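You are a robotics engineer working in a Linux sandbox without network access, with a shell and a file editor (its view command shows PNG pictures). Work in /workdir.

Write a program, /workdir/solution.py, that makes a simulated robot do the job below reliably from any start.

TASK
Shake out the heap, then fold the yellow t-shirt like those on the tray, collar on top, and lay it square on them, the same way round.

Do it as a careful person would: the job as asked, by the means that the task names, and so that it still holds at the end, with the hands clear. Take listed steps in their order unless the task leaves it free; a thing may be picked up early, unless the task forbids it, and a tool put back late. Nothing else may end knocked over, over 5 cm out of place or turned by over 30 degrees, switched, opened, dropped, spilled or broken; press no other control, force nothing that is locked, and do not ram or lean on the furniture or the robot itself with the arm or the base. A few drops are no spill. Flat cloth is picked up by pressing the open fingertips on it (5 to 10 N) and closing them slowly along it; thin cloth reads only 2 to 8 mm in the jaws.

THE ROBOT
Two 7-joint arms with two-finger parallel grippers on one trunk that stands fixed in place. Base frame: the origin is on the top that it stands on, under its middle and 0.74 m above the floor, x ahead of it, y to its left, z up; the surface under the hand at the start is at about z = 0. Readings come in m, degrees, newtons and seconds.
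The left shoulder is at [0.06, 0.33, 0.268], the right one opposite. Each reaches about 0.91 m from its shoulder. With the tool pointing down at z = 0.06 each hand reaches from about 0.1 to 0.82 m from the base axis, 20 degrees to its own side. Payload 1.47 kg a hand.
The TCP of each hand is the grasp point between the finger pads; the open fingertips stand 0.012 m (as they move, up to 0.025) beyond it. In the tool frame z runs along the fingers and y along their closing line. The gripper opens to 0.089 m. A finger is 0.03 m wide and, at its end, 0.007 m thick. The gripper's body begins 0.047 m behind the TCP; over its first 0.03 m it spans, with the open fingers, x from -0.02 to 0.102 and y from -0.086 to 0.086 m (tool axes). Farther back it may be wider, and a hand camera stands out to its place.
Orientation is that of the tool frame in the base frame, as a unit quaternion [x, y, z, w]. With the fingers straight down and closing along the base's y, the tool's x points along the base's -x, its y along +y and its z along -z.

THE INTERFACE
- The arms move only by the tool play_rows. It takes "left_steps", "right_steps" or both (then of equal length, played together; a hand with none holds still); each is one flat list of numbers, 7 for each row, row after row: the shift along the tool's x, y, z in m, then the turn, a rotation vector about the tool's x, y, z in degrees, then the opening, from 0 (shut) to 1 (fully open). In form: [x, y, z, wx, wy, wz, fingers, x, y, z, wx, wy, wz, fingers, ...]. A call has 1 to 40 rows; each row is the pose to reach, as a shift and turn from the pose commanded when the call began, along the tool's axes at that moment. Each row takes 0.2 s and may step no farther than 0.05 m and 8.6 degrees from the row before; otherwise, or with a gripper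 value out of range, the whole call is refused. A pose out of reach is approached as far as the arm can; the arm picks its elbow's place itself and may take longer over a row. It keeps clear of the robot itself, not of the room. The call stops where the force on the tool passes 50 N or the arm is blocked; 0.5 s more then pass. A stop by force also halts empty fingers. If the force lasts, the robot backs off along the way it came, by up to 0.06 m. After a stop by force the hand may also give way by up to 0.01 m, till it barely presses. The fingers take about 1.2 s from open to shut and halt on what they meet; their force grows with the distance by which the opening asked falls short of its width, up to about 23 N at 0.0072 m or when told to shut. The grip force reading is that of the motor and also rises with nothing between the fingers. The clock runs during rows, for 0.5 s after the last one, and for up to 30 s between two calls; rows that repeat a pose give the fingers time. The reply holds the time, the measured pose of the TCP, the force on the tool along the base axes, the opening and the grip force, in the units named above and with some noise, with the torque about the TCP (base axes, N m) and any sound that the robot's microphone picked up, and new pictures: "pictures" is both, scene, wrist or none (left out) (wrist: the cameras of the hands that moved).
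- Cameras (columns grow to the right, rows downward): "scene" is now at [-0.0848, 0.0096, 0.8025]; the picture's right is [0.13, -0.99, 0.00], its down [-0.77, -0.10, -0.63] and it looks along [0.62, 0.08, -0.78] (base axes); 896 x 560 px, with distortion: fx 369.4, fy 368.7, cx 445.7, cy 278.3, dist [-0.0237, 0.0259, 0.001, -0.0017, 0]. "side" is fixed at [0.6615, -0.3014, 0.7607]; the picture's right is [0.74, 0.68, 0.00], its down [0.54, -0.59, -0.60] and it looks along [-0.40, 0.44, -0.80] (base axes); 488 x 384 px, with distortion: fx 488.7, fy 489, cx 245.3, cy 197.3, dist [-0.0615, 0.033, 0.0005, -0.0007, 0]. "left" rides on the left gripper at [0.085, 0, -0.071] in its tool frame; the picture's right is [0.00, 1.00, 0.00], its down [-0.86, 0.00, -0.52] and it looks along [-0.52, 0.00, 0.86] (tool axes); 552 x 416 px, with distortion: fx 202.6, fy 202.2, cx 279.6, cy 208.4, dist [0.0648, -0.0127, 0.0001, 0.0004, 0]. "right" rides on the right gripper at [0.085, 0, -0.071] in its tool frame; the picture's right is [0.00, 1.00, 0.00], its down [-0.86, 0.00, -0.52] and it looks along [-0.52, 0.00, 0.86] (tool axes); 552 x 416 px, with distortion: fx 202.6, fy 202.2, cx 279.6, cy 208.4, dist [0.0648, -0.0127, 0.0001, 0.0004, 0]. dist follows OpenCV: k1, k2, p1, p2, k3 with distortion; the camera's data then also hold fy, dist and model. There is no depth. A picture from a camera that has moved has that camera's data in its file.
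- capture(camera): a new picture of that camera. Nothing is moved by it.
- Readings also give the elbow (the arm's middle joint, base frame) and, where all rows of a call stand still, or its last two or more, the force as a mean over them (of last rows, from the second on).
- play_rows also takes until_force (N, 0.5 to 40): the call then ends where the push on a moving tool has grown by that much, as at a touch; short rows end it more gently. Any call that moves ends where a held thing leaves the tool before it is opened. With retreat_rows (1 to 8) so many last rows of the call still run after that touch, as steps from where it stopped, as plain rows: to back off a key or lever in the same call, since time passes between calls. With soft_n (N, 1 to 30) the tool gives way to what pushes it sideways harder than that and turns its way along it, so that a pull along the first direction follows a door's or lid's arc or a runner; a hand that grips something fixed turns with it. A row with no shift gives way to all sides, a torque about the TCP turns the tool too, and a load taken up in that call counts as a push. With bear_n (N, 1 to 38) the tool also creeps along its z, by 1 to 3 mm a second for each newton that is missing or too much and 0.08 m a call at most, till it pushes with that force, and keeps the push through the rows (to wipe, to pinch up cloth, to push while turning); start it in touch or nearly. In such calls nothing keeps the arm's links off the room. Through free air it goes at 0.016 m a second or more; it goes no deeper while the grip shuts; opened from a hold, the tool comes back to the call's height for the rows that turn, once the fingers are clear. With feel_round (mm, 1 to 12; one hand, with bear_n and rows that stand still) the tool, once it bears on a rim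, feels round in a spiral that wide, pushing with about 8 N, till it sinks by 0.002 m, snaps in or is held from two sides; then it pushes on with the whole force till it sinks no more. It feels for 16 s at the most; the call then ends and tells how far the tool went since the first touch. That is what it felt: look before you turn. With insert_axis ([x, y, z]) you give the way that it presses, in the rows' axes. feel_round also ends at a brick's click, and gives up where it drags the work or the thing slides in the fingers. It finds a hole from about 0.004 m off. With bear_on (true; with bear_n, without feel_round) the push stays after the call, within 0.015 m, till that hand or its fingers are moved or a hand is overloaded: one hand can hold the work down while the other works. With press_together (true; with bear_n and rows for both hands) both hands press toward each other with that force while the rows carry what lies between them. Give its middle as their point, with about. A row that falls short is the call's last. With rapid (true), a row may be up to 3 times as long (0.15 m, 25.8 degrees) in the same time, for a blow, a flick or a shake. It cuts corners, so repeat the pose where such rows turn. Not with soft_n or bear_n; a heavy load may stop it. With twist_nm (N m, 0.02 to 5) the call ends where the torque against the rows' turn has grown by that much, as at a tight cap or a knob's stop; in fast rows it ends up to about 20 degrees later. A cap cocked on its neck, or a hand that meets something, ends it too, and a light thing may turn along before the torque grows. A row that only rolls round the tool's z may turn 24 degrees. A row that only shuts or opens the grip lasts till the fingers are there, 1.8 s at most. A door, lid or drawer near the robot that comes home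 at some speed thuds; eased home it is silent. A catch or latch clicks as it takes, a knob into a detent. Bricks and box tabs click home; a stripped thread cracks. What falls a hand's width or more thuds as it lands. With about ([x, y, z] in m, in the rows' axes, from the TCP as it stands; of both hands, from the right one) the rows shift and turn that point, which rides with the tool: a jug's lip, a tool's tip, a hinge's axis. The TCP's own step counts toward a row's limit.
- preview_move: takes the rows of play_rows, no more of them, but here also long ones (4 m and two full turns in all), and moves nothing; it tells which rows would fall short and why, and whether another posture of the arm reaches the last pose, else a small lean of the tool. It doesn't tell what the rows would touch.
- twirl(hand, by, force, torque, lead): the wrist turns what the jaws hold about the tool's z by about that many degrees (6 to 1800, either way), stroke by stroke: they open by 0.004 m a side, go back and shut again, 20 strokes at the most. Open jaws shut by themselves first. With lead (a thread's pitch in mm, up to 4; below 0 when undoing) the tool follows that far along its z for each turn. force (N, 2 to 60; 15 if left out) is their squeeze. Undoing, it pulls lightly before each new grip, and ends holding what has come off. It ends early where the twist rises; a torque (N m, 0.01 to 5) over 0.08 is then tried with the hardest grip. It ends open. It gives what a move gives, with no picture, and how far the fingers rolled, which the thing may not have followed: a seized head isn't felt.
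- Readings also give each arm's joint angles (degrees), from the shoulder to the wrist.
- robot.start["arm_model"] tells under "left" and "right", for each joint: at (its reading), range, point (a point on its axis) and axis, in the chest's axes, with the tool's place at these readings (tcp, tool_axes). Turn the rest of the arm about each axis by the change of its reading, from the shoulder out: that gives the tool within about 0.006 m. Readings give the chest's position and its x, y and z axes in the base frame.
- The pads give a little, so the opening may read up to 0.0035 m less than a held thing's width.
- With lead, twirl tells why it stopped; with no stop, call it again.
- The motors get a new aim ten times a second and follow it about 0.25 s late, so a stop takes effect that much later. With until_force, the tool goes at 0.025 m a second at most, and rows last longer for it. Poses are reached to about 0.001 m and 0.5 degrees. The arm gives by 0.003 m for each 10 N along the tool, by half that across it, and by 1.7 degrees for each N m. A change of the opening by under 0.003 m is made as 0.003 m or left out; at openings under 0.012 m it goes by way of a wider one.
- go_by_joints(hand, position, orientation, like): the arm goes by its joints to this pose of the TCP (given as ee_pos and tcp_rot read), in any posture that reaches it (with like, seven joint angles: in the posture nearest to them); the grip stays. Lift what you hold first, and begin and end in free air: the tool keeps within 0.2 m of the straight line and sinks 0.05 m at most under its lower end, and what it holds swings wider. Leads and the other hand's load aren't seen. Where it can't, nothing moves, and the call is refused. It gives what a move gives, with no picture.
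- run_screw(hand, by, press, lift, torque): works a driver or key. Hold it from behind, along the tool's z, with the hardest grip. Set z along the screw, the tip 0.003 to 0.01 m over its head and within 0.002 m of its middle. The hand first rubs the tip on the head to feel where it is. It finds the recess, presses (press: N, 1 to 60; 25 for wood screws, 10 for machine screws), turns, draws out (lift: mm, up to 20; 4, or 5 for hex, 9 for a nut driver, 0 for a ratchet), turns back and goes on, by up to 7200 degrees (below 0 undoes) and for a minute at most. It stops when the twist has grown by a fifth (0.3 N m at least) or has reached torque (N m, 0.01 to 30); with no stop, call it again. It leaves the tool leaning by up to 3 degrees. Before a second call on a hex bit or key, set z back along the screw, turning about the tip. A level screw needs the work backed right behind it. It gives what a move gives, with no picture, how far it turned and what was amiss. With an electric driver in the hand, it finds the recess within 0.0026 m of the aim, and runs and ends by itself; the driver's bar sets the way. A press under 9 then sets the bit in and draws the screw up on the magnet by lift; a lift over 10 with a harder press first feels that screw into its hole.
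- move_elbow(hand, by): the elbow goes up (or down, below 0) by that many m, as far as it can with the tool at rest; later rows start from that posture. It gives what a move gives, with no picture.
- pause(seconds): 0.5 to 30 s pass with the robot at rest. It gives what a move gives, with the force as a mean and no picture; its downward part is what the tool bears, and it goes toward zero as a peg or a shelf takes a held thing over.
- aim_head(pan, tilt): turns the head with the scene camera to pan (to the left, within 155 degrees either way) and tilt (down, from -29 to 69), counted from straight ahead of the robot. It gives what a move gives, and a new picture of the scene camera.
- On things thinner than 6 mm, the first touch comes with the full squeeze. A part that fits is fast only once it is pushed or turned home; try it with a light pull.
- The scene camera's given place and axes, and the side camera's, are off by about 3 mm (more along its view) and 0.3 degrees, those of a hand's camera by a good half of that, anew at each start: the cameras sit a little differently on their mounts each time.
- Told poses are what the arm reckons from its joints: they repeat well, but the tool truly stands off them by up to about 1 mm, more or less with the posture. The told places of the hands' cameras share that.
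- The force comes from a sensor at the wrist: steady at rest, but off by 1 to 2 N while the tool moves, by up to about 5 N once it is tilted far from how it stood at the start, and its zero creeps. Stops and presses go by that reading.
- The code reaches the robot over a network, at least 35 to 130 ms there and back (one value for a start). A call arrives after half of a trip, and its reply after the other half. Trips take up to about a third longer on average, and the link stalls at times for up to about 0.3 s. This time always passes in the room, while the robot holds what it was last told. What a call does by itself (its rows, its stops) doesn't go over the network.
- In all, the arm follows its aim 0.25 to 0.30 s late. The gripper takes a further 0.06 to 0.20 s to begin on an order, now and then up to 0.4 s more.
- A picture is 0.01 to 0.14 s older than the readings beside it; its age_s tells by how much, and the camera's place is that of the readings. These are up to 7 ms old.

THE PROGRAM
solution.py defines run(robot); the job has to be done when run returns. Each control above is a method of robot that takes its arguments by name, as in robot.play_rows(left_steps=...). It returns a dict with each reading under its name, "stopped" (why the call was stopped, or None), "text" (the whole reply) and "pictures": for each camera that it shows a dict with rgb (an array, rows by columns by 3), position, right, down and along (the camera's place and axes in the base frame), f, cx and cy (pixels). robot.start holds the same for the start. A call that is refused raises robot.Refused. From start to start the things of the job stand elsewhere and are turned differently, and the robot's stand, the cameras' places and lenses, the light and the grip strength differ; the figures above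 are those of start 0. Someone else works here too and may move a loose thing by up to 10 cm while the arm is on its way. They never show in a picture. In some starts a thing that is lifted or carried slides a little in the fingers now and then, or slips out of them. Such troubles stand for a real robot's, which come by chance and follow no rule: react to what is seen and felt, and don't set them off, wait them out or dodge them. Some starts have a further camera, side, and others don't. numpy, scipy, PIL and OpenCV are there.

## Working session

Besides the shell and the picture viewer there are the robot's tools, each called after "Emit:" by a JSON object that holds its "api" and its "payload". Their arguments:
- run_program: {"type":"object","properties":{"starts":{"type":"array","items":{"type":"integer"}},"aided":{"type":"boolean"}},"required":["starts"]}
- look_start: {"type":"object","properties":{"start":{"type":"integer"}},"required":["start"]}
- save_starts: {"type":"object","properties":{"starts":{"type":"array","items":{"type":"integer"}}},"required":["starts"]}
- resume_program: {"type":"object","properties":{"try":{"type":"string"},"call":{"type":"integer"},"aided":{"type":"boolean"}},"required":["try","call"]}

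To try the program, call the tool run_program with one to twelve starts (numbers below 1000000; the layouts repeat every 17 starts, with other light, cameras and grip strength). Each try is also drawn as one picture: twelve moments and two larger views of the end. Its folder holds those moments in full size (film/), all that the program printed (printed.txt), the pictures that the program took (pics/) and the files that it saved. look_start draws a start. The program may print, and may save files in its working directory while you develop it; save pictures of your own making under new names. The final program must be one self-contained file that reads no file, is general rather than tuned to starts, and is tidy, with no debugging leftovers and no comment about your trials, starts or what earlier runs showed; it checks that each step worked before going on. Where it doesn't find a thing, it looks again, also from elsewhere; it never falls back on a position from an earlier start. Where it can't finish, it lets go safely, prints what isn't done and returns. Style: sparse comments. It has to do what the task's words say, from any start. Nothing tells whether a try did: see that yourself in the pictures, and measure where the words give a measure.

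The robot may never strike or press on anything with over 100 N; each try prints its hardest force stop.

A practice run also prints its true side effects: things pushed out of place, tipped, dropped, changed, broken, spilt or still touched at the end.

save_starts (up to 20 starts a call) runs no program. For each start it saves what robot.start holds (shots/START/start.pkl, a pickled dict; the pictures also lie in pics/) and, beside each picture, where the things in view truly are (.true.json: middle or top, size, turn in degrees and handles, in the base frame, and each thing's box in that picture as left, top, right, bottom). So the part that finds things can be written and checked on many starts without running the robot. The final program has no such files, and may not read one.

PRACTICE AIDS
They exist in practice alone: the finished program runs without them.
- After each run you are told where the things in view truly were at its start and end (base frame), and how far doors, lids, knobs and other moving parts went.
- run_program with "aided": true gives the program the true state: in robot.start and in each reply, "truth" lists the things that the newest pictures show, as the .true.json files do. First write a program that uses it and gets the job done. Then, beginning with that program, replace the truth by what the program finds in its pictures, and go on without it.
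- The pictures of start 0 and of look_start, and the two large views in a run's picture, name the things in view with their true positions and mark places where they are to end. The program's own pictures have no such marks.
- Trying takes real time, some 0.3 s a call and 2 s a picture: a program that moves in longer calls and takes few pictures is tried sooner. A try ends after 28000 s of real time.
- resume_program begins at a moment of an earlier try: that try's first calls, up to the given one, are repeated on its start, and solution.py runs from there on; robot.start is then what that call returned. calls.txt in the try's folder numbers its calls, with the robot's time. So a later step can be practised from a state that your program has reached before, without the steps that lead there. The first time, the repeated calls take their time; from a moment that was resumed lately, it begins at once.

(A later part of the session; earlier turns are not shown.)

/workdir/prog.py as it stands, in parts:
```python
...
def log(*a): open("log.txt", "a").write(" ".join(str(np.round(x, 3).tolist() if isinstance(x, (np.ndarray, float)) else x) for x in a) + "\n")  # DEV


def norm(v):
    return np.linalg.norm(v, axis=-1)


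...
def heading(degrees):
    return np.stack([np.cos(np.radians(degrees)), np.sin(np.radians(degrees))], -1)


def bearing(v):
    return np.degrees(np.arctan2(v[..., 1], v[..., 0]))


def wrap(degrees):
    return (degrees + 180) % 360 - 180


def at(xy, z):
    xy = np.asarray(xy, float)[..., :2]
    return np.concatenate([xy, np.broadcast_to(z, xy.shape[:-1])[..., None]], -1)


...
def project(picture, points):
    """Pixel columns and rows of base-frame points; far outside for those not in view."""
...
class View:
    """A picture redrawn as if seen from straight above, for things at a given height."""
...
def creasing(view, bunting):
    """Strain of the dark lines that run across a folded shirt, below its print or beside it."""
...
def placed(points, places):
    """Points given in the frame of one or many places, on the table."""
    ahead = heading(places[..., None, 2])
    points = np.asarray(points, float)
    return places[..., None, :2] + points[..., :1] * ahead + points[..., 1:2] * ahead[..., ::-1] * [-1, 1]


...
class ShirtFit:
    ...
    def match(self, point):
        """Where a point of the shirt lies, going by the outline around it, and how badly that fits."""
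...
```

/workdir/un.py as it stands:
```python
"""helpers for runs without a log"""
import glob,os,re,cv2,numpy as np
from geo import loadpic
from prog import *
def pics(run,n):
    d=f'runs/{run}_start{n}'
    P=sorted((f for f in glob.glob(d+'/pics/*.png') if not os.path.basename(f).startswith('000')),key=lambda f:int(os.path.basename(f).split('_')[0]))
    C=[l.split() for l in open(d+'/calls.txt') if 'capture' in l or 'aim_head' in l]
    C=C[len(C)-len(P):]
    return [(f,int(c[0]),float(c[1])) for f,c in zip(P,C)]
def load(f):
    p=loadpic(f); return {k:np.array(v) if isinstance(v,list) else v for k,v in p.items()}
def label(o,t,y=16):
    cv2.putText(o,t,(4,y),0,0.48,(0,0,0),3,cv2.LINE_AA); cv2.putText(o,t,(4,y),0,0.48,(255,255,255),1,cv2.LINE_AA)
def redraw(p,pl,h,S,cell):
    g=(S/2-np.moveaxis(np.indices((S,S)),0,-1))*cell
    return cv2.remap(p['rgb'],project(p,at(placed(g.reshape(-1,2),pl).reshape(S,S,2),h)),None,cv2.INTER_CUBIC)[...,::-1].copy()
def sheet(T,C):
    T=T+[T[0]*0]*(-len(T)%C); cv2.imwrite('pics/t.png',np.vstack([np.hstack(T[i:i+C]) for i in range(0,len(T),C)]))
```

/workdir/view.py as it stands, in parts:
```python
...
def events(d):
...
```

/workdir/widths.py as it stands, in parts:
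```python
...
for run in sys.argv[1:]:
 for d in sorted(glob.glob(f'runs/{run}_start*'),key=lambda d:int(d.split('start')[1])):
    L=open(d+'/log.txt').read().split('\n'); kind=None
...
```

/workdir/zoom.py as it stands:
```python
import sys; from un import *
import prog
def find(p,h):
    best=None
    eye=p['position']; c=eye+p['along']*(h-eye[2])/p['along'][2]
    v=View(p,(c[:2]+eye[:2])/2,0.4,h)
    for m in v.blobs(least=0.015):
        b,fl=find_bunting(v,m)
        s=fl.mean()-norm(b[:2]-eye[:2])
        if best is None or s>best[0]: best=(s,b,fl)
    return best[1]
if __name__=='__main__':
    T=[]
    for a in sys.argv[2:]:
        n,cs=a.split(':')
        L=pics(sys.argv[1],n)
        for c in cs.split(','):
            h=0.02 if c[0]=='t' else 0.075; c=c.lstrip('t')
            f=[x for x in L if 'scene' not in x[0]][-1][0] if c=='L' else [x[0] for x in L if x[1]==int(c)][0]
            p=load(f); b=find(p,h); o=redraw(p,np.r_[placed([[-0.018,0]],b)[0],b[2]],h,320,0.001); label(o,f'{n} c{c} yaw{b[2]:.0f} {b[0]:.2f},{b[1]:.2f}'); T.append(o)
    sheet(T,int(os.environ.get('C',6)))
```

View /workdir/pics/t.png

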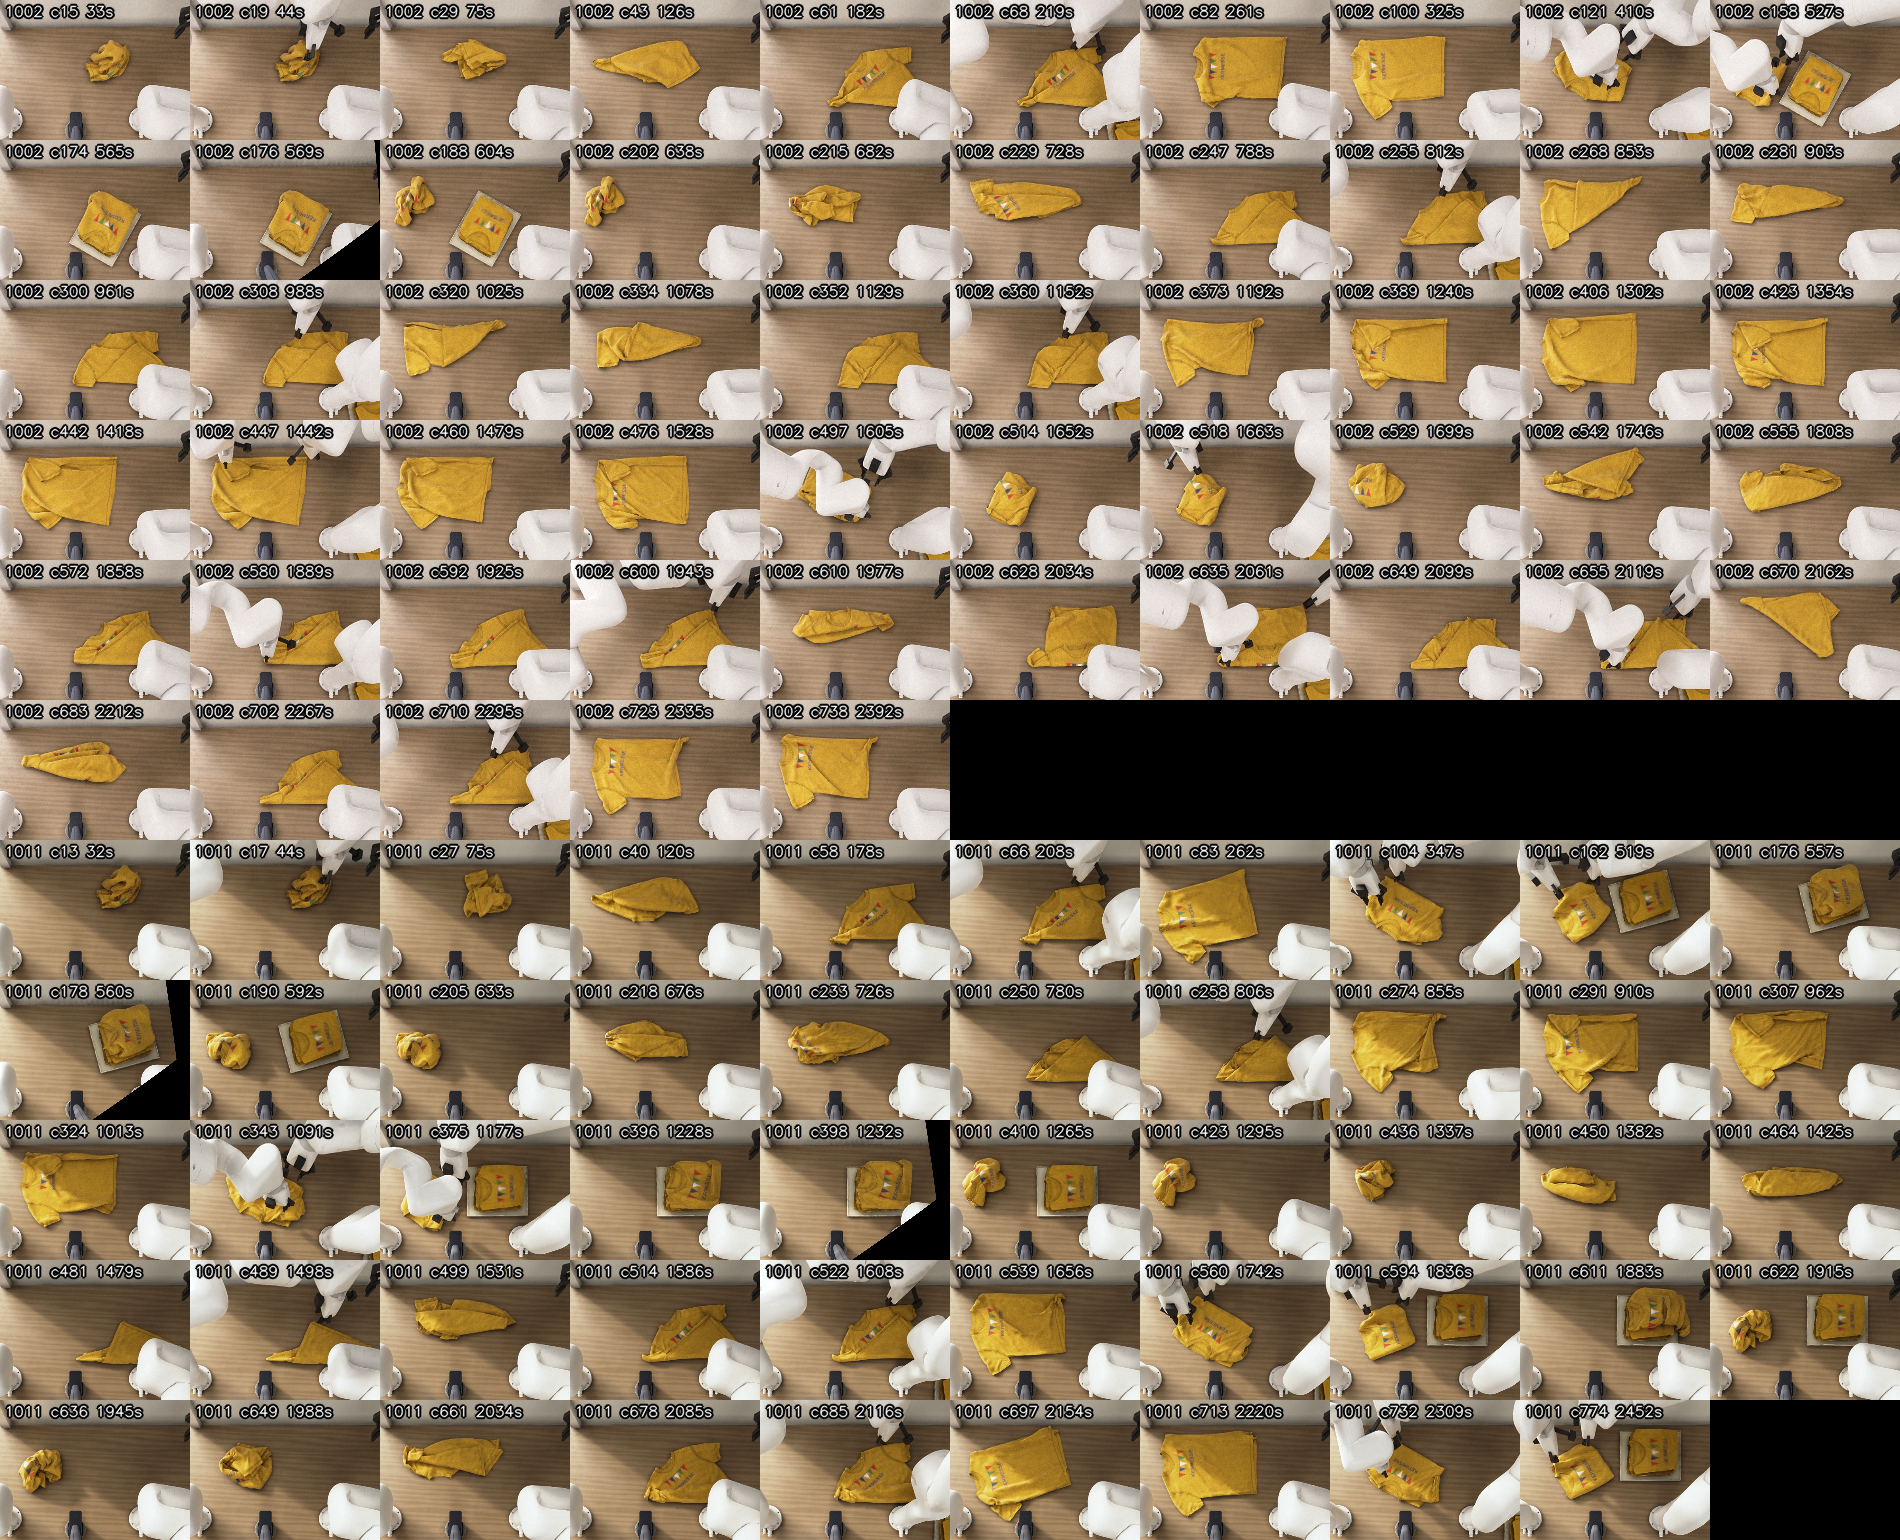

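```bash
cd /workdir && python3 - <<'E'
from un import *
for n in (1002,1011):
    print(n,[(c,int(t)) for f,c,t in pics('037',n) if 'scene' not in f and load(f)['position'][2]>0.3])
E
```

```text
1002 [(10, 24), (12, 27), (63, 185), (118, 383), (134, 453), (153, 513), (155, 517), (170, 558), (250, 792), (303, 965), (355, 1133), (493, 1585), (510, 1642), (575, 1862), (595, 1929), (631, 2038), (652, 2103), (705, 2271)]
1011 [(10, 25), (61, 182), (99, 313), (116, 382), (139, 472), (143, 481), (156, 505), (159, 510), (173, 552), (253, 785), (340, 1067), (356, 1126), (370, 1164), (372, 1168), (392, 1223), (484, 1483), (517, 1591), (555, 1710), (572, 1777), (588, 1821), (591, 1827), (607, 1877), (680, 2088), (729, 2273), (743, 2342), (766, 2431), (771, 2442), (785, 2487)]
```

```bash
cd /workdir && python3 zoom.py 037 1002:t118,t153,170 1011:t99,t156,173,t340,t370,392,t555,t588,607,t729,t766,785; grep -n "stacked" runs/03[056]*/log.txt | head -3 | cut -c1-200; grep -n "^carry" runs/036_start342/log.txt | tail -3 | cut -c1-400; grep -n "DEV" src/*.py | cut -c1-220
```

```text
runs/030_start204/log.txt:561:stacked reach [0.01, -0.001] along 0.002 across -0.015 turn -0.514 flags 1.0425166 [0.6700000166893005, 0.6930000185966492, 0.5339999794960022, 0.8420000076293945]
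runs/030_start204/log.txt:580:stacked reach [0.009, -0.001] along 0.003 across -0.015 turn -0.327 flags 0.9567096 [0.7749999761581421, 0.5320000052452087, 0.6779999732971191, 0.5379999876022339]
runs/030_start205/log.txt:781:stacked reach [0.01, -0.002] along 0.001 across 0.006 turn -1.108 flags 0.95545524 [0.6690000295639038, 0.4320000112056732, 0.6039999723434448, 0.7210000157356262]
250:carry ('left', 'right') from [[0.556, -0.041], [0.327, -0.198]] to [0.408, -0.114, -45.0] travel -0.144 cost 0.565 2.096
282:carry ('left', 'right') from [[0.447, 0.004], [0.559, -0.111]] to [0.351, 0.112, 45.0] travel -0.055 cost -1.149 13.997
338:carry ('left', 'right') from [[0.308, 0.175], [0.419, 0.066]] to [0.543, -0.212, 28.706] travel -0.055 cost 1.47 20.071
src/a_base.py:30:def log(*a): open("log.txt", "a").write(" ".join(str(np.round(x, 3).tolist() if isinstance(x, (np.ndarray, float)) else x) for x in a) + "\n")  # DEV
src/f_arms.py:62:                    log("short", hand, miss, self.reading["text"][:600])  # DEV
src/f_arms.py:78:        for h in HANDS:  # DEV
src/f_arms.py:79:            if h + "_steps" in arguments or arguments.get("hand") == h:  # DEV
src/f_arms.py:80:                log("   ", h[0], self.reading["t"], np.round(self.pose(h)[:3], 3), self.pose(h)[3:].round().astype(int), "F", self.reading[h + "_force"], "w", "%.4f" % self.reading[h + "_gripper_width"],
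src/f_arms.py:97:        log("  pinch again", hand)  # DEV
src/f_arms.py:130:        log("  travel", round(plan.cost, 1))  # DEV
src/f_arms.py:211:        log("  shake gap", float(gap))  # DEV
src/h_shirt.py:161:        log("waist", edges.T, "print", local(self.bunting, self.shape), float(wrap(self.shape[2] - self.bunting[2])))  # DEV
src/i_job.py:6:PATIENCE = 800  # DEV
src/i_job.py:61:        log("setback", str(trouble))  # DEV
src/i_job.py:70:            log("wall", float(clarity), float(facing), float(depth))  # DEV
src/i_job.py:77:        log("  picture", camera, [(t["name"][:6], t.get("own_corners"), t.get("neck"), t.get("lies_open"), t.get("top_z"), t["centre"], t.get("yaw")) for t in reply.get("truth") or [] if "towel" not in t[
src/i_job.py:100:                log("tray", tray, sides, "bunting", bunting, flags)  # DEV
src/i_job.py:104:                    log("pile", self.top)  # DEV
src/i_job.py:124:        log("edges", np.array(right), np.array(front))  # DEV
src/i_job.py:131:        log("spots", np.array(spots))  # DEV
src/i_job.py:155:        log("cloth", region.centre, "area", region.area / SHIRT_AREA, "bunting", bunting, flags)  # DEV
src/i_job.py:175:        log("  hidden", len(cut_off) * view.cell)  # DEV
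src/i_job.py:198:                shirt = Folded(region, bunting)  # DEV
src/i_job.py:199:                log("oblong", shirt.place, "size", shirt.length, shirt.width, "bulge", 0, "off", shirt.off_centre, "skew", shirt.skew)  # DEV
src/i_job.py:210:        log("  new cloth", new.sum() * view.cell ** 2 * 1e4)  # DEV
src/i_job.py:312:        log("fit", fit and fit.shape, fit and fit.error, "length", norm(ends[0] - ends[1]))  # DEV
src/i_job.py:342:        log("carry", hands, "from", carry.points, "to", choice.place, "travel", carry.profile[0, 0], "cost", choice.cost, plan.cost)  # DEV
src/i_job.py:365:        self.picture("scene")  # DEV
src/i_job.py:393:            log("haul", haul.hand, haul.end, self.room.tray, goal, haul.cost, float(prying(haul.path, haul.end)))  # DEV
src/i_job.py:427:        log("rim", seen, local(seen, self.room.tray), sides)  # DEV
src/i_job.py:492:            log("step", kind)  # DEV
src/i_job.py:587:        log("stacked", np.array(flaws))  # DEV
src/i_job.py:648:            log("NOT DONE", str(reason))  # DEV
src/i_job.py:650:    job.picture("scene")  # DEV
```

View /workdir/pics/t.png

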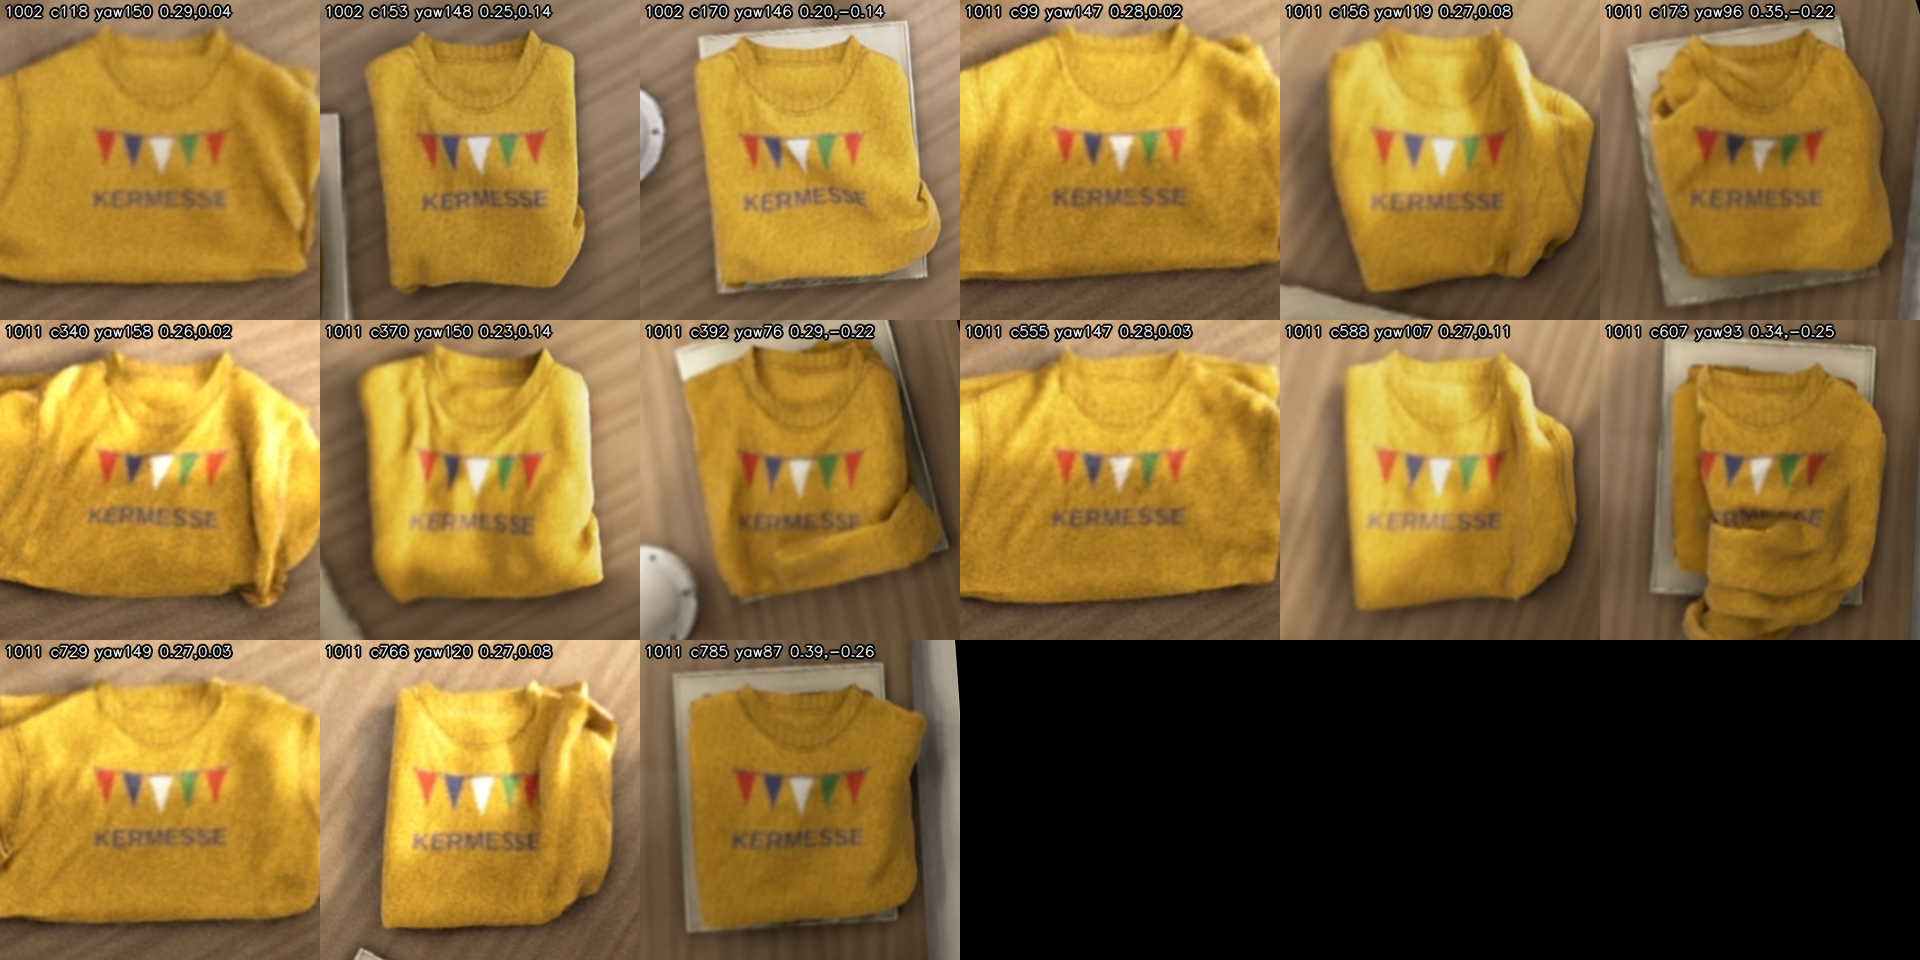

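```bash
cd /workdir && sed -n 338,360p runs/036_start342/log.txt | cut -c1-170; cat > tucks.py <<'E'
import sys,re,glob; from un import *
from view import events
from zoom import find
rows=[]
for run in sys.argv[1:]:
  for d in sorted(glob.glob(f'runs/{run}_start*')):
    if not os.path.exists(d+'/log.txt'): continue
    ev=events(d)
    for i,e in enumerate(ev):
      for j,l in enumerate(e['l']):
        m=re.match(r'carry (\(.*?\)) from (\[\[.*?\]\]) to (\[.*?\]) travel -0.055',l)
        if not m: continue
        hands,pts,to=eval(m[1]),np.array(eval(m[2])),np.array(eval(m[3]))
        rest=[(k,x) for k in range(i,min(i+5,len(ev))) for x in (ev[k]['l'][j+1:] if k==i else ev[k]['l'])]
        P={'l':[],'r':[]}; pic=None; bad=False
        for k,x in rest:
            if x.startswith('setback') or x.startswith('carry'): bad=True; break
            if x.startswith('  picture') and 'scene' not in x[:20]: pic=ev[k]['f']; break
            q=re.match(r'\s+([lr]) (\S+) (\[.*?\]) (\[.*?\]) F .*? w (\S+)',x)
            if q: P[q[1]].append(np.r_[eval(q[3]),eval(q[4]),float(q[5])])
        if bad or not pic: continue
        try:
          out=[]
          col=bearing(pts[0]-pts[1])
          side=1 if abs(wrap(to[2]-col-90))<abs(wrap(to[2]-col+90)) else -1
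          for h in hands:
            A=np.array(P[h[0]]); sh=np.flatnonzero(A[:,6]<0.016); a,b=A[sh[0]],A[sh[-1]]; up=A[sh[-1]+2]
            col2=to[2]-90*side
            fr=lambda v,c:np.array([v@heading(c),side*(v@heading(c+90))])
            out+=[np.r_[side*wrap((a[3]-col)*2)/2,fr(a[4:6],col),fr(b[4:6],col2),fr(up[4:6],col2),a[6]*1000]]
          h=0.075 if b[2]>0.04 else 0.025
          p=load(pic); bt=find(p,h); cr=creasing(View(p,bt,0.3,h),bt)
        except Exception as ex: continue
        o=redraw(p,np.r_[placed([[-0.018,0]],bt)[0],bt[2]],h,190,0.0016)
        if side>0: o=o[:,::-1].copy()
        rows.append(dict(n=d[5:].replace('_start',':'),pile=h>0.05,hands=hands,col=col,col2=col2,side=side,sh=out[0],bo=out[1],cr=cr,im=o,pts=pts,to=to))
import pickle; pickle.dump(rows,open('/tmp/tucks.pkl','wb')); print(len(rows))
E
python3 tucks.py 025 026 027 030 035 036; python3 - <<'E'
import pickle,numpy as np
R=pickle.load(open('/tmp/tucks.pkl','rb'))
f=lambda v:'cl%4.0f pin(%3.0f,%3.0f) rel(%3.0f,%3.0f) up(%3.0f,%3.0f) w%.0f'%tuple(v)
for r in sorted(R,key=lambda r:-r['cr'])[:34]: print('%-8s %d %s s%+d %4.0f>%4.0f cr%.1f | B'%(r['n'],r['pile'],r['hands'][1][0],r['side'],r['col'],r['col2'],r['cr']),f(r['bo']),'| S',f(r['sh']))
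E
```

```text
carry ('left', 'right') from [[0.308, 0.175], [0.419, 0.066]] to [0.543, -0.212, 28.706] travel -0.055 cost 1.47 20.071
  travel 1.1
    l 434.4 [0.308, 0.176, 0.08] [-44, 0, 0] F [0.2, 0.2, 0.0] w 0.0372 [34, -23, -2, 162, -1, 41, -11] 
    r 434.4 [0.419, 0.066, 0.081] [-44, -17, 17] F [-0.8, 0.7, -0.3] w 0.0376 [20, 25, 20, 110, 20, 52, 70] 
    r 435.7 [0.42, 0.067, 0.081] [-44, -17, 17] F [-1.2, 0.8, -0.3] w 0.0376 [38, 24, 0, 109, 30, 55, 64] 
  picture scene [('yellow', [[0.215, 0.127, 0.005], [0.24, 0.192, 0.005], [0.254, 0.057, 0.015], [0.286, 0.085, 0.006]], [0.203, 0.147, 0.006], 0.28, 0.043, [0.289, 0.065
  new cloth 0.0
    l 437.1 [0.308, 0.176, 0.01] [-44, 0, 0] F [0.3, 0.1, 1.5] w 0.0367 [34, -8, -2, 165, -1, 23, -12] 
    r 437.1 [0.415, 0.069, 0.011] [-44, -9, 9] F [-0.4, 0.6, 1.8] w 0.0376 [46, 29, -2, 113, 21, 40, 73] 
    l 440.3 [0.31, 0.175, 0.01] [-45, 0, 0] F [-0.4, -1.1, 7.4] w 0.0077 [33, -8, -2, 165, -1, 23, -12] 
    r 440.3 [0.415, 0.071, 0.01] [-44, -9, 9] F [-0.4, 0.2, 6.8] w 0.0060 [46, 29, -2, 112, 21, 40, 73] 
    l 445.2 [0.457, -0.17, 0.434] [-61, 11, -21] F [0.9, -1.3, -1.0] w 0.0068 [41, 16, 12, 67, 1, 74, -10] 
    r 445.2 [0.53, -0.306, 0.437] [-61, -6, 10] F [-1.5, 1.8, 0.2] w 0.0060 [14, 13, -22, 62, 15, 112, 58] 
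  picture scene [('yellow', [[0.439, -0.14, 0.161], [0.435, -0.145, 0.374], [0.508, -0.201, 0.302], [0.456, -0.199, 0.099]], [0.42, -0.145, 0.35], 0.08, 0.458, [0.484, -0
    l 450.8 [0.508, -0.145, 0.066] [-61, 6, -11] F [-0.4, -0.6, 1.0] w 0.0071 [38, 36, 9, 95, -3, 38, -14] 
    r 450.8 [0.579, -0.279, 0.065] [-61, -6, 10] F [-1.3, 0.5, 0.7] w 0.0060 [19, 26, -20, 108, 23, 56, 48] 
    l 452.3 [0.508, -0.145, 0.065] [-61, 6, -11] F [0.5, 0.1, 0.0] w 0.0308 [38, 36, 9, 95, -3, 38, -14] 
    r 452.3 [0.579, -0.279, 0.064] [-61, -6, 11] F [-0.6, 0.8, 0.4] w 0.0308 [19, 25, -20, 108, 23, 56, 47] 
    l 453.4 [0.505, -0.145, 0.134] [-61, 6, -11] F [0.1, 0.0, -0.5] w 0.0313 [38, 30, 10, 92, -2, 46, -14] 
    r 453.4 [0.579, -0.28, 0.134] [-61, -6, 10] F [-0.9, 0.6, 0.0] w 0.0308 [19, 19, -21, 104, 19, 65, 51] 
  travel 1.2
    l 458.3 [0.251, 0.242, 0.281] [-25, 0, 0] F [0.4, -0.2, -0.4] w 0.0313 [26, -55, -1, 146, -1, 89, 1] 
    r 458.3 [0.267, -0.365, 0.281] [-10, 0, 0] F [-0.2, 0.2, 0.7] w 0.0308 [21, -59, -17, 145, -15, 92, 21] 
106
030:207  1 l s-1  -44> 335 cr5.0 | B cl   0 pin(  0, -0) rel( 12, -0) up( 12, -0) w5 | S cl   0 pin(-11, -0) rel(-12,  0) up(-13, -1) w8
035:319  1 l s+1  -46> 334 cr3.9 | B cl  -0 pin(  0,  0) rel( 13, -1) up( 12,  0) w6 | S cl   1 pin(-12,  1) rel(-12, -0) up(-12, -0) w6
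030:220  0 r s+1  150>-224 cr3.8 | B cl -25 pin( 11, -5) rel( 22,-10) up( 22,-10) w6 | S cl  -0 pin(  0,  0) rel(  9,  8) up(  9,  8) w6
035:314  1 l s+1 -110> 270 cr2.7 | B cl  -0 pin(-12, -0) rel(  0, 12) up( 12, 21) w6 | S cl  -0 pin(-13, -0) rel(-21, 12) up(-12, 21) w4
030:204  1 r s-1  134> 119 cr2.7 | B cl  -1 pin( 12,  1) rel( 12, -0) up( 12, -0) w5 | S cl  -1 pin(  0, -0) rel(-13, -0) up(-13, -0) w5
026:13   0 r s+1   50>  75 cr2.4 | B cl -30 pin(  0,  0) rel(  6, 10) up(  5, 11) w4 | S cl  -0 pin(-13, -0) rel(  0,  0) up(  0,  0) w6
036:342  1 r s-1  136> 119 cr2.3 | B cl  -0 pin( 13,  0) rel( 12, -0) up( 12, -0) w6 | S cl   1 pin(  0, -0) rel(-13, -0) up(-13, -0) w8
025:6    1 r s+1  134>  91 cr2.0 | B cl   0 pin( 12, -0) rel( 12, -0) up( 12, -0) w4 | S cl  -1 pin( 11,  0) rel(  0,  0) up(  0,  0) w7
030:207  0 l s-1  -58> -44 cr1.9 | B cl   0 pin(  0, -0) rel(  0, -0) up(  0, -0) w8 | S cl   0 pin(-12, -0) rel(-20,-12) up(-20,-12) w7
035:307  1 l s+1 -103> 285 cr1.8 | B cl  -0 pin(  0,  0) rel(  0,  0) up(  0,  0) w6 | S cl  -0 pin(-12,  0) rel(-24,  0) up(-24,  0) w3
036:348  0 r s+1  149>-210 cr1.7 | B cl -25 pin(-11,  5) rel(  0,  0) up(  0,  0) w6 | S cl  25 pin( -1,  1) rel( -4,-11) up( -4,-11) w7
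030:220  1 r s-1   90>  91 cr1.5 | B cl   0 pin( 24,  0) rel( 21, 11) up( 12, 21) w7 | S cl  25 pin( 22, 10) rel(  2, 24) up(  3, 24) w6
026:22   0 l s+1 -136>-105 cr1.4 | B cl -30 pin(-10,  7) rel(  0,  0) up( -3, 12) w6 | S cl  30 pin(-11, -6) rel(-21,-12) up(-11,  3) w6
030:220  1 r s-1  143>  91 cr1.3 | B cl  25 pin( 11,  5) rel( 22, 10) up( 14, 20) w5 | S cl   0 pin( -1, -1) rel( -0, 12) up(-12, 21) w7
026:12   0 l s+1 -152>-150 cr1.2 | B cl   0 pin( 12,  1) rel( 21, 12) up( 21, 12) w5 | S cl -30 pin(  0,  0) rel(  0,  0) up(  0,  0) w4
035:309  1 l s-1  -40> 332 cr1.2 | B cl  -0 pin(  0, -0) rel(  0, -0) up(  0, -0) w3 | S cl   1 pin(-12, -0) rel(-20,-12) up(-21,-11) w9
030:210  1 r s+1  134> 104 cr1.2 | B cl   1 pin( 12, -1) rel( 12,  0) up( 12,  0) w6 | S cl  -0 pin(  0,  0) rel(-12, -0) up(-12, -0) w6
026:15   0 r s-1  138> 135 cr1.1 | B cl  -0 pin( 11,  1) rel( 21, 12) up( 21, 12) w6 | S cl -30 pin(  0, -0) rel(  0, -0) up(  0, -0) w6
035:307  0 l s-1 -139> 255 cr1.0 | B cl  -0 pin( 12, -0) rel( 24, -0) up( 24, -0) w7 | S cl  -0 pin(  0, -0) rel( -0, -1) up(  0, -0) w7
030:220  0 r s+1  150>-224 cr1.0 | B cl -25 pin( 11, -4) rel( 22,-11) up( 22,-11) w6 | S cl   1 pin( -1,  0) rel(  9,  8) up(  9,  8) w8
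026:12   0 l s+1 -152>-150 cr0.9 | B cl   0 pin( 12,  1) rel( 21, 12) up( 21, 12) w5 | S cl -30 pin(  0,  0) rel(  0,  0) up(  0,  0) w5
036:346  1 l s-1  -49> 316 cr0.9 | B cl  -0 pin(  0, -0) rel( 13,  0) up( 12, -0) w4 | S cl  -0 pin(-12,  0) rel(-11, -0) up(-11, -0) w6
026:7    1 l s-1 -124> 301 cr0.8 | B cl  30 pin( 10,  5) rel( 11, -4) up( 11, -4) w6 | S cl  30 pin(-10, -5) rel(-11,  4) up(-11,  4) w6
026:22   0 r s+1  149>-195 cr0.8 | B cl -30 pin(  0,  0) rel(  5, 11) up(  7, 10) w6 | S cl  30 pin(-11, -5) rel(-11, -6) up(-10, -6) w6
036:353  1 l s+1 -104> 331 cr0.7 | B cl   0 pin(  0,  0) rel( 12, -0) up( 12, -0) w4 | S cl   0 pin(-12, -0) rel(-12,  0) up(-12,  0) w6
036:350  1 l s+1 -104> 316 cr0.7 | B cl  -0 pin(  0,  0) rel( 12,  1) up( 12,  1) w7 | S cl  -0 pin(-12,  0) rel(-11,  0) up(-12, -1) w6
026:11   1 r s+1  150> 104 cr0.7 | B cl  -0 pin( 13,  0) rel( 12,  0) up( 12,  0) w6 | S cl -30 pin(  0,  0) rel(-12, -3) up(-11, -3) w7
027:4    0 l s-1  -76> -45 cr0.7 | B cl  -0 pin(  0, -0) rel(  0, -0) up(  0, -0) w4 | S cl  -0 pin(-12, -1) rel(-20,-12) up(-20,-12) w5
027:22   1 l s-1 -116> 270 cr0.7 | B cl  -0 pin( 12, -0) rel( 21, 12) up( 21, 12) w6 | S cl  -0 pin(  0, -0) rel( -0, 24) up( -0, 12) w8
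025:9    1 l s+1 -106> 303 cr0.6 | B cl  -0 pin(  1,  0) rel(  0,  0) up(  0,  0) w6 | S cl  -0 pin(-11, -0) rel(-12, -0) up(-12,  0) w6
035:320  1 l s+1 -104> 315 cr0.6 | B cl  -1 pin(  0,  0) rel( 13, -0) up( 12,  1) w8 | S cl   0 pin(-12, -0) rel(-11,  0) up(-11,  0) w7
035:314  0 l s+1 -147>-104 cr0.6 | B cl  24 pin(  0,  0) rel( 11,  5) up(  4, 11) w7 | S cl -25 pin( 10, -5) rel(  0,  0) up(-11,  5) w6
030:220  1 r s-1   82>  91 cr0.6 | B cl   0 pin( 24, -0) rel( 21, 12) up( 12, 21) w6 | S cl  25 pin( 22, 10) rel(  2, 24) up(  3, 24) w4
027:4    1 l s-1  -48> 286 cr0.6 | B cl  -1 pin(  0, -0) rel(  0, -0) up(  0, -0) w6 | S cl  -1 pin(-11, -1) rel(-24, -0) up(-24, -0) w7
```

```bash
cd /workdir && python3 - <<'E'
import pickle,numpy as np,cv2
from un import *
R=pickle.load(open('/tmp/tucks.pkl','rb'))
T=[]
for r in sorted([r for r in R if r['pile']],key=lambda r:-r['cr']):
    o=r['im'].copy(); mv=r['to'][:2]-r['pts'].mean(0)
    label(o,'%s %s %.0f>%.0f'%(r['n'][1:],r['hands'][1][0],r['col'],wrap(r['col2']))); label(o,'cr%.1f mv%.0f d%.2f'%(r['cr'],r['side']*wrap(bearing(mv)-r['col']),norm(mv)),184); T.append(o)
sheet(T,10)
E
```

```text
(no output)
```

View /workdir/pics/t.png

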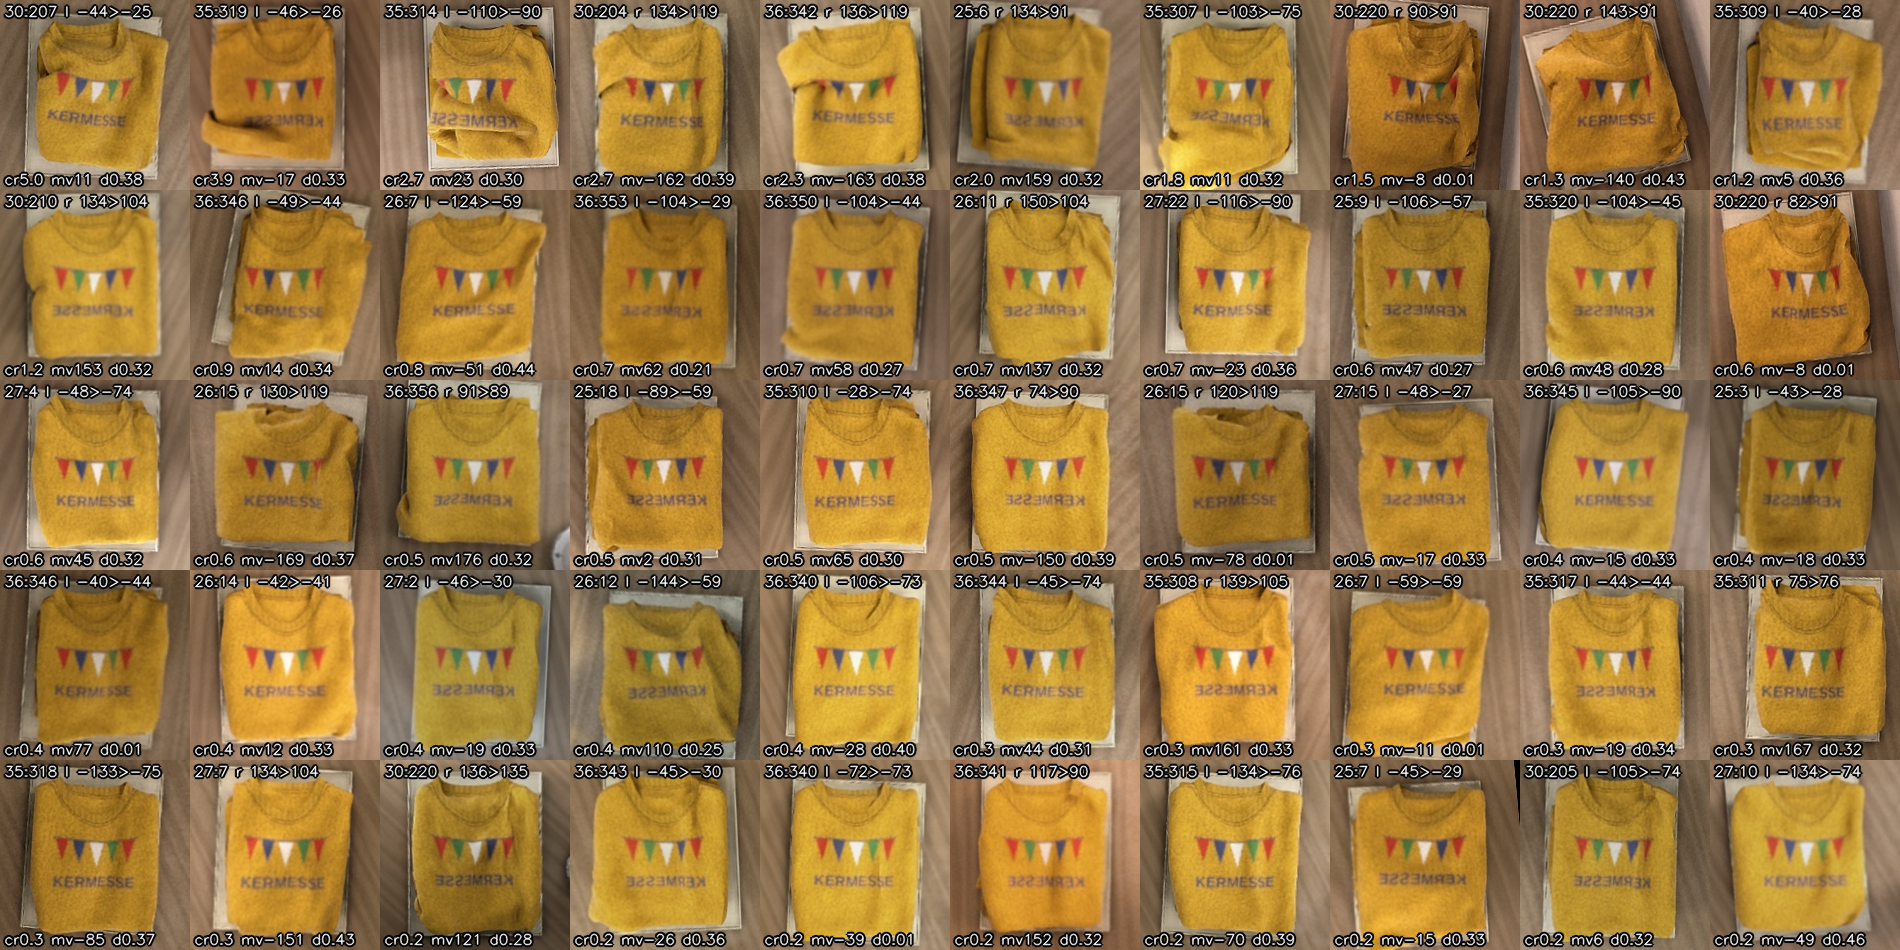

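```bash
cd /workdir && sed -n 355,372p src/i_job.py && python3 - <<'E'
from un import *
from view import events
T=[]
for d in '035_start319 030_start207 030_start204 036_start342 035_start307 035_start314 036_start343 035_start317'.split():
    ev=events('runs/'+d)
    idx=[i for i,e in enumerate(ev) if any(l.startswith('carry') and 'travel -0.055' in l for l in e['l'])]
    i=idx[1]
    l=[l for l in ev[i]['l'] if l.startswith('carry')][0]; to=np.array(eval(re.search(r'to (\[.*?\])',l)[1]))
    p=load(ev[i+2]['f']); c=project(p,at(placed([[-0.055,0]],to),0.27))[0].astype(int)
    o=cv2.resize(p['rgb'][max(c[1]-100,0):max(c[1]-100,0)+200,c[0]-110:c[0]+110,::-1],(440,400),interpolation=cv2.INTER_CUBIC); label(o,d); T.append(o)
sheet(T,4)
E
```

```text
            arms.set_opening(hands, carry.opening)
            arms.play({hand: plan.pose(hand, HOVER) for hand in hands})
            raise Missed("the fingers caught no cloth")
        arms.play(plan.leg(PINCH, HANG, hands), step=carry.pace)
        arms.check_hold(hands)
        if widest:
            arms.stretch(widest)
        if shake:
            arms.shake(hands)
        arms.check_hold(hands)
        self.picture("scene")  # DEV
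        laying, down = carry.plan_laying(self.room, arms.poses(), hands, choice.place), len(carry.profile)
        arms.play(laying.leg(0, down, hands), step=0.03)
        arms.check_hold(hands)
        arms.set_opening(hands, 0.35)
        arms.play(laying.leg(down, down + 1, hands))
        self.expected = placed(carry.footprint, choice.place).mean(0)
```

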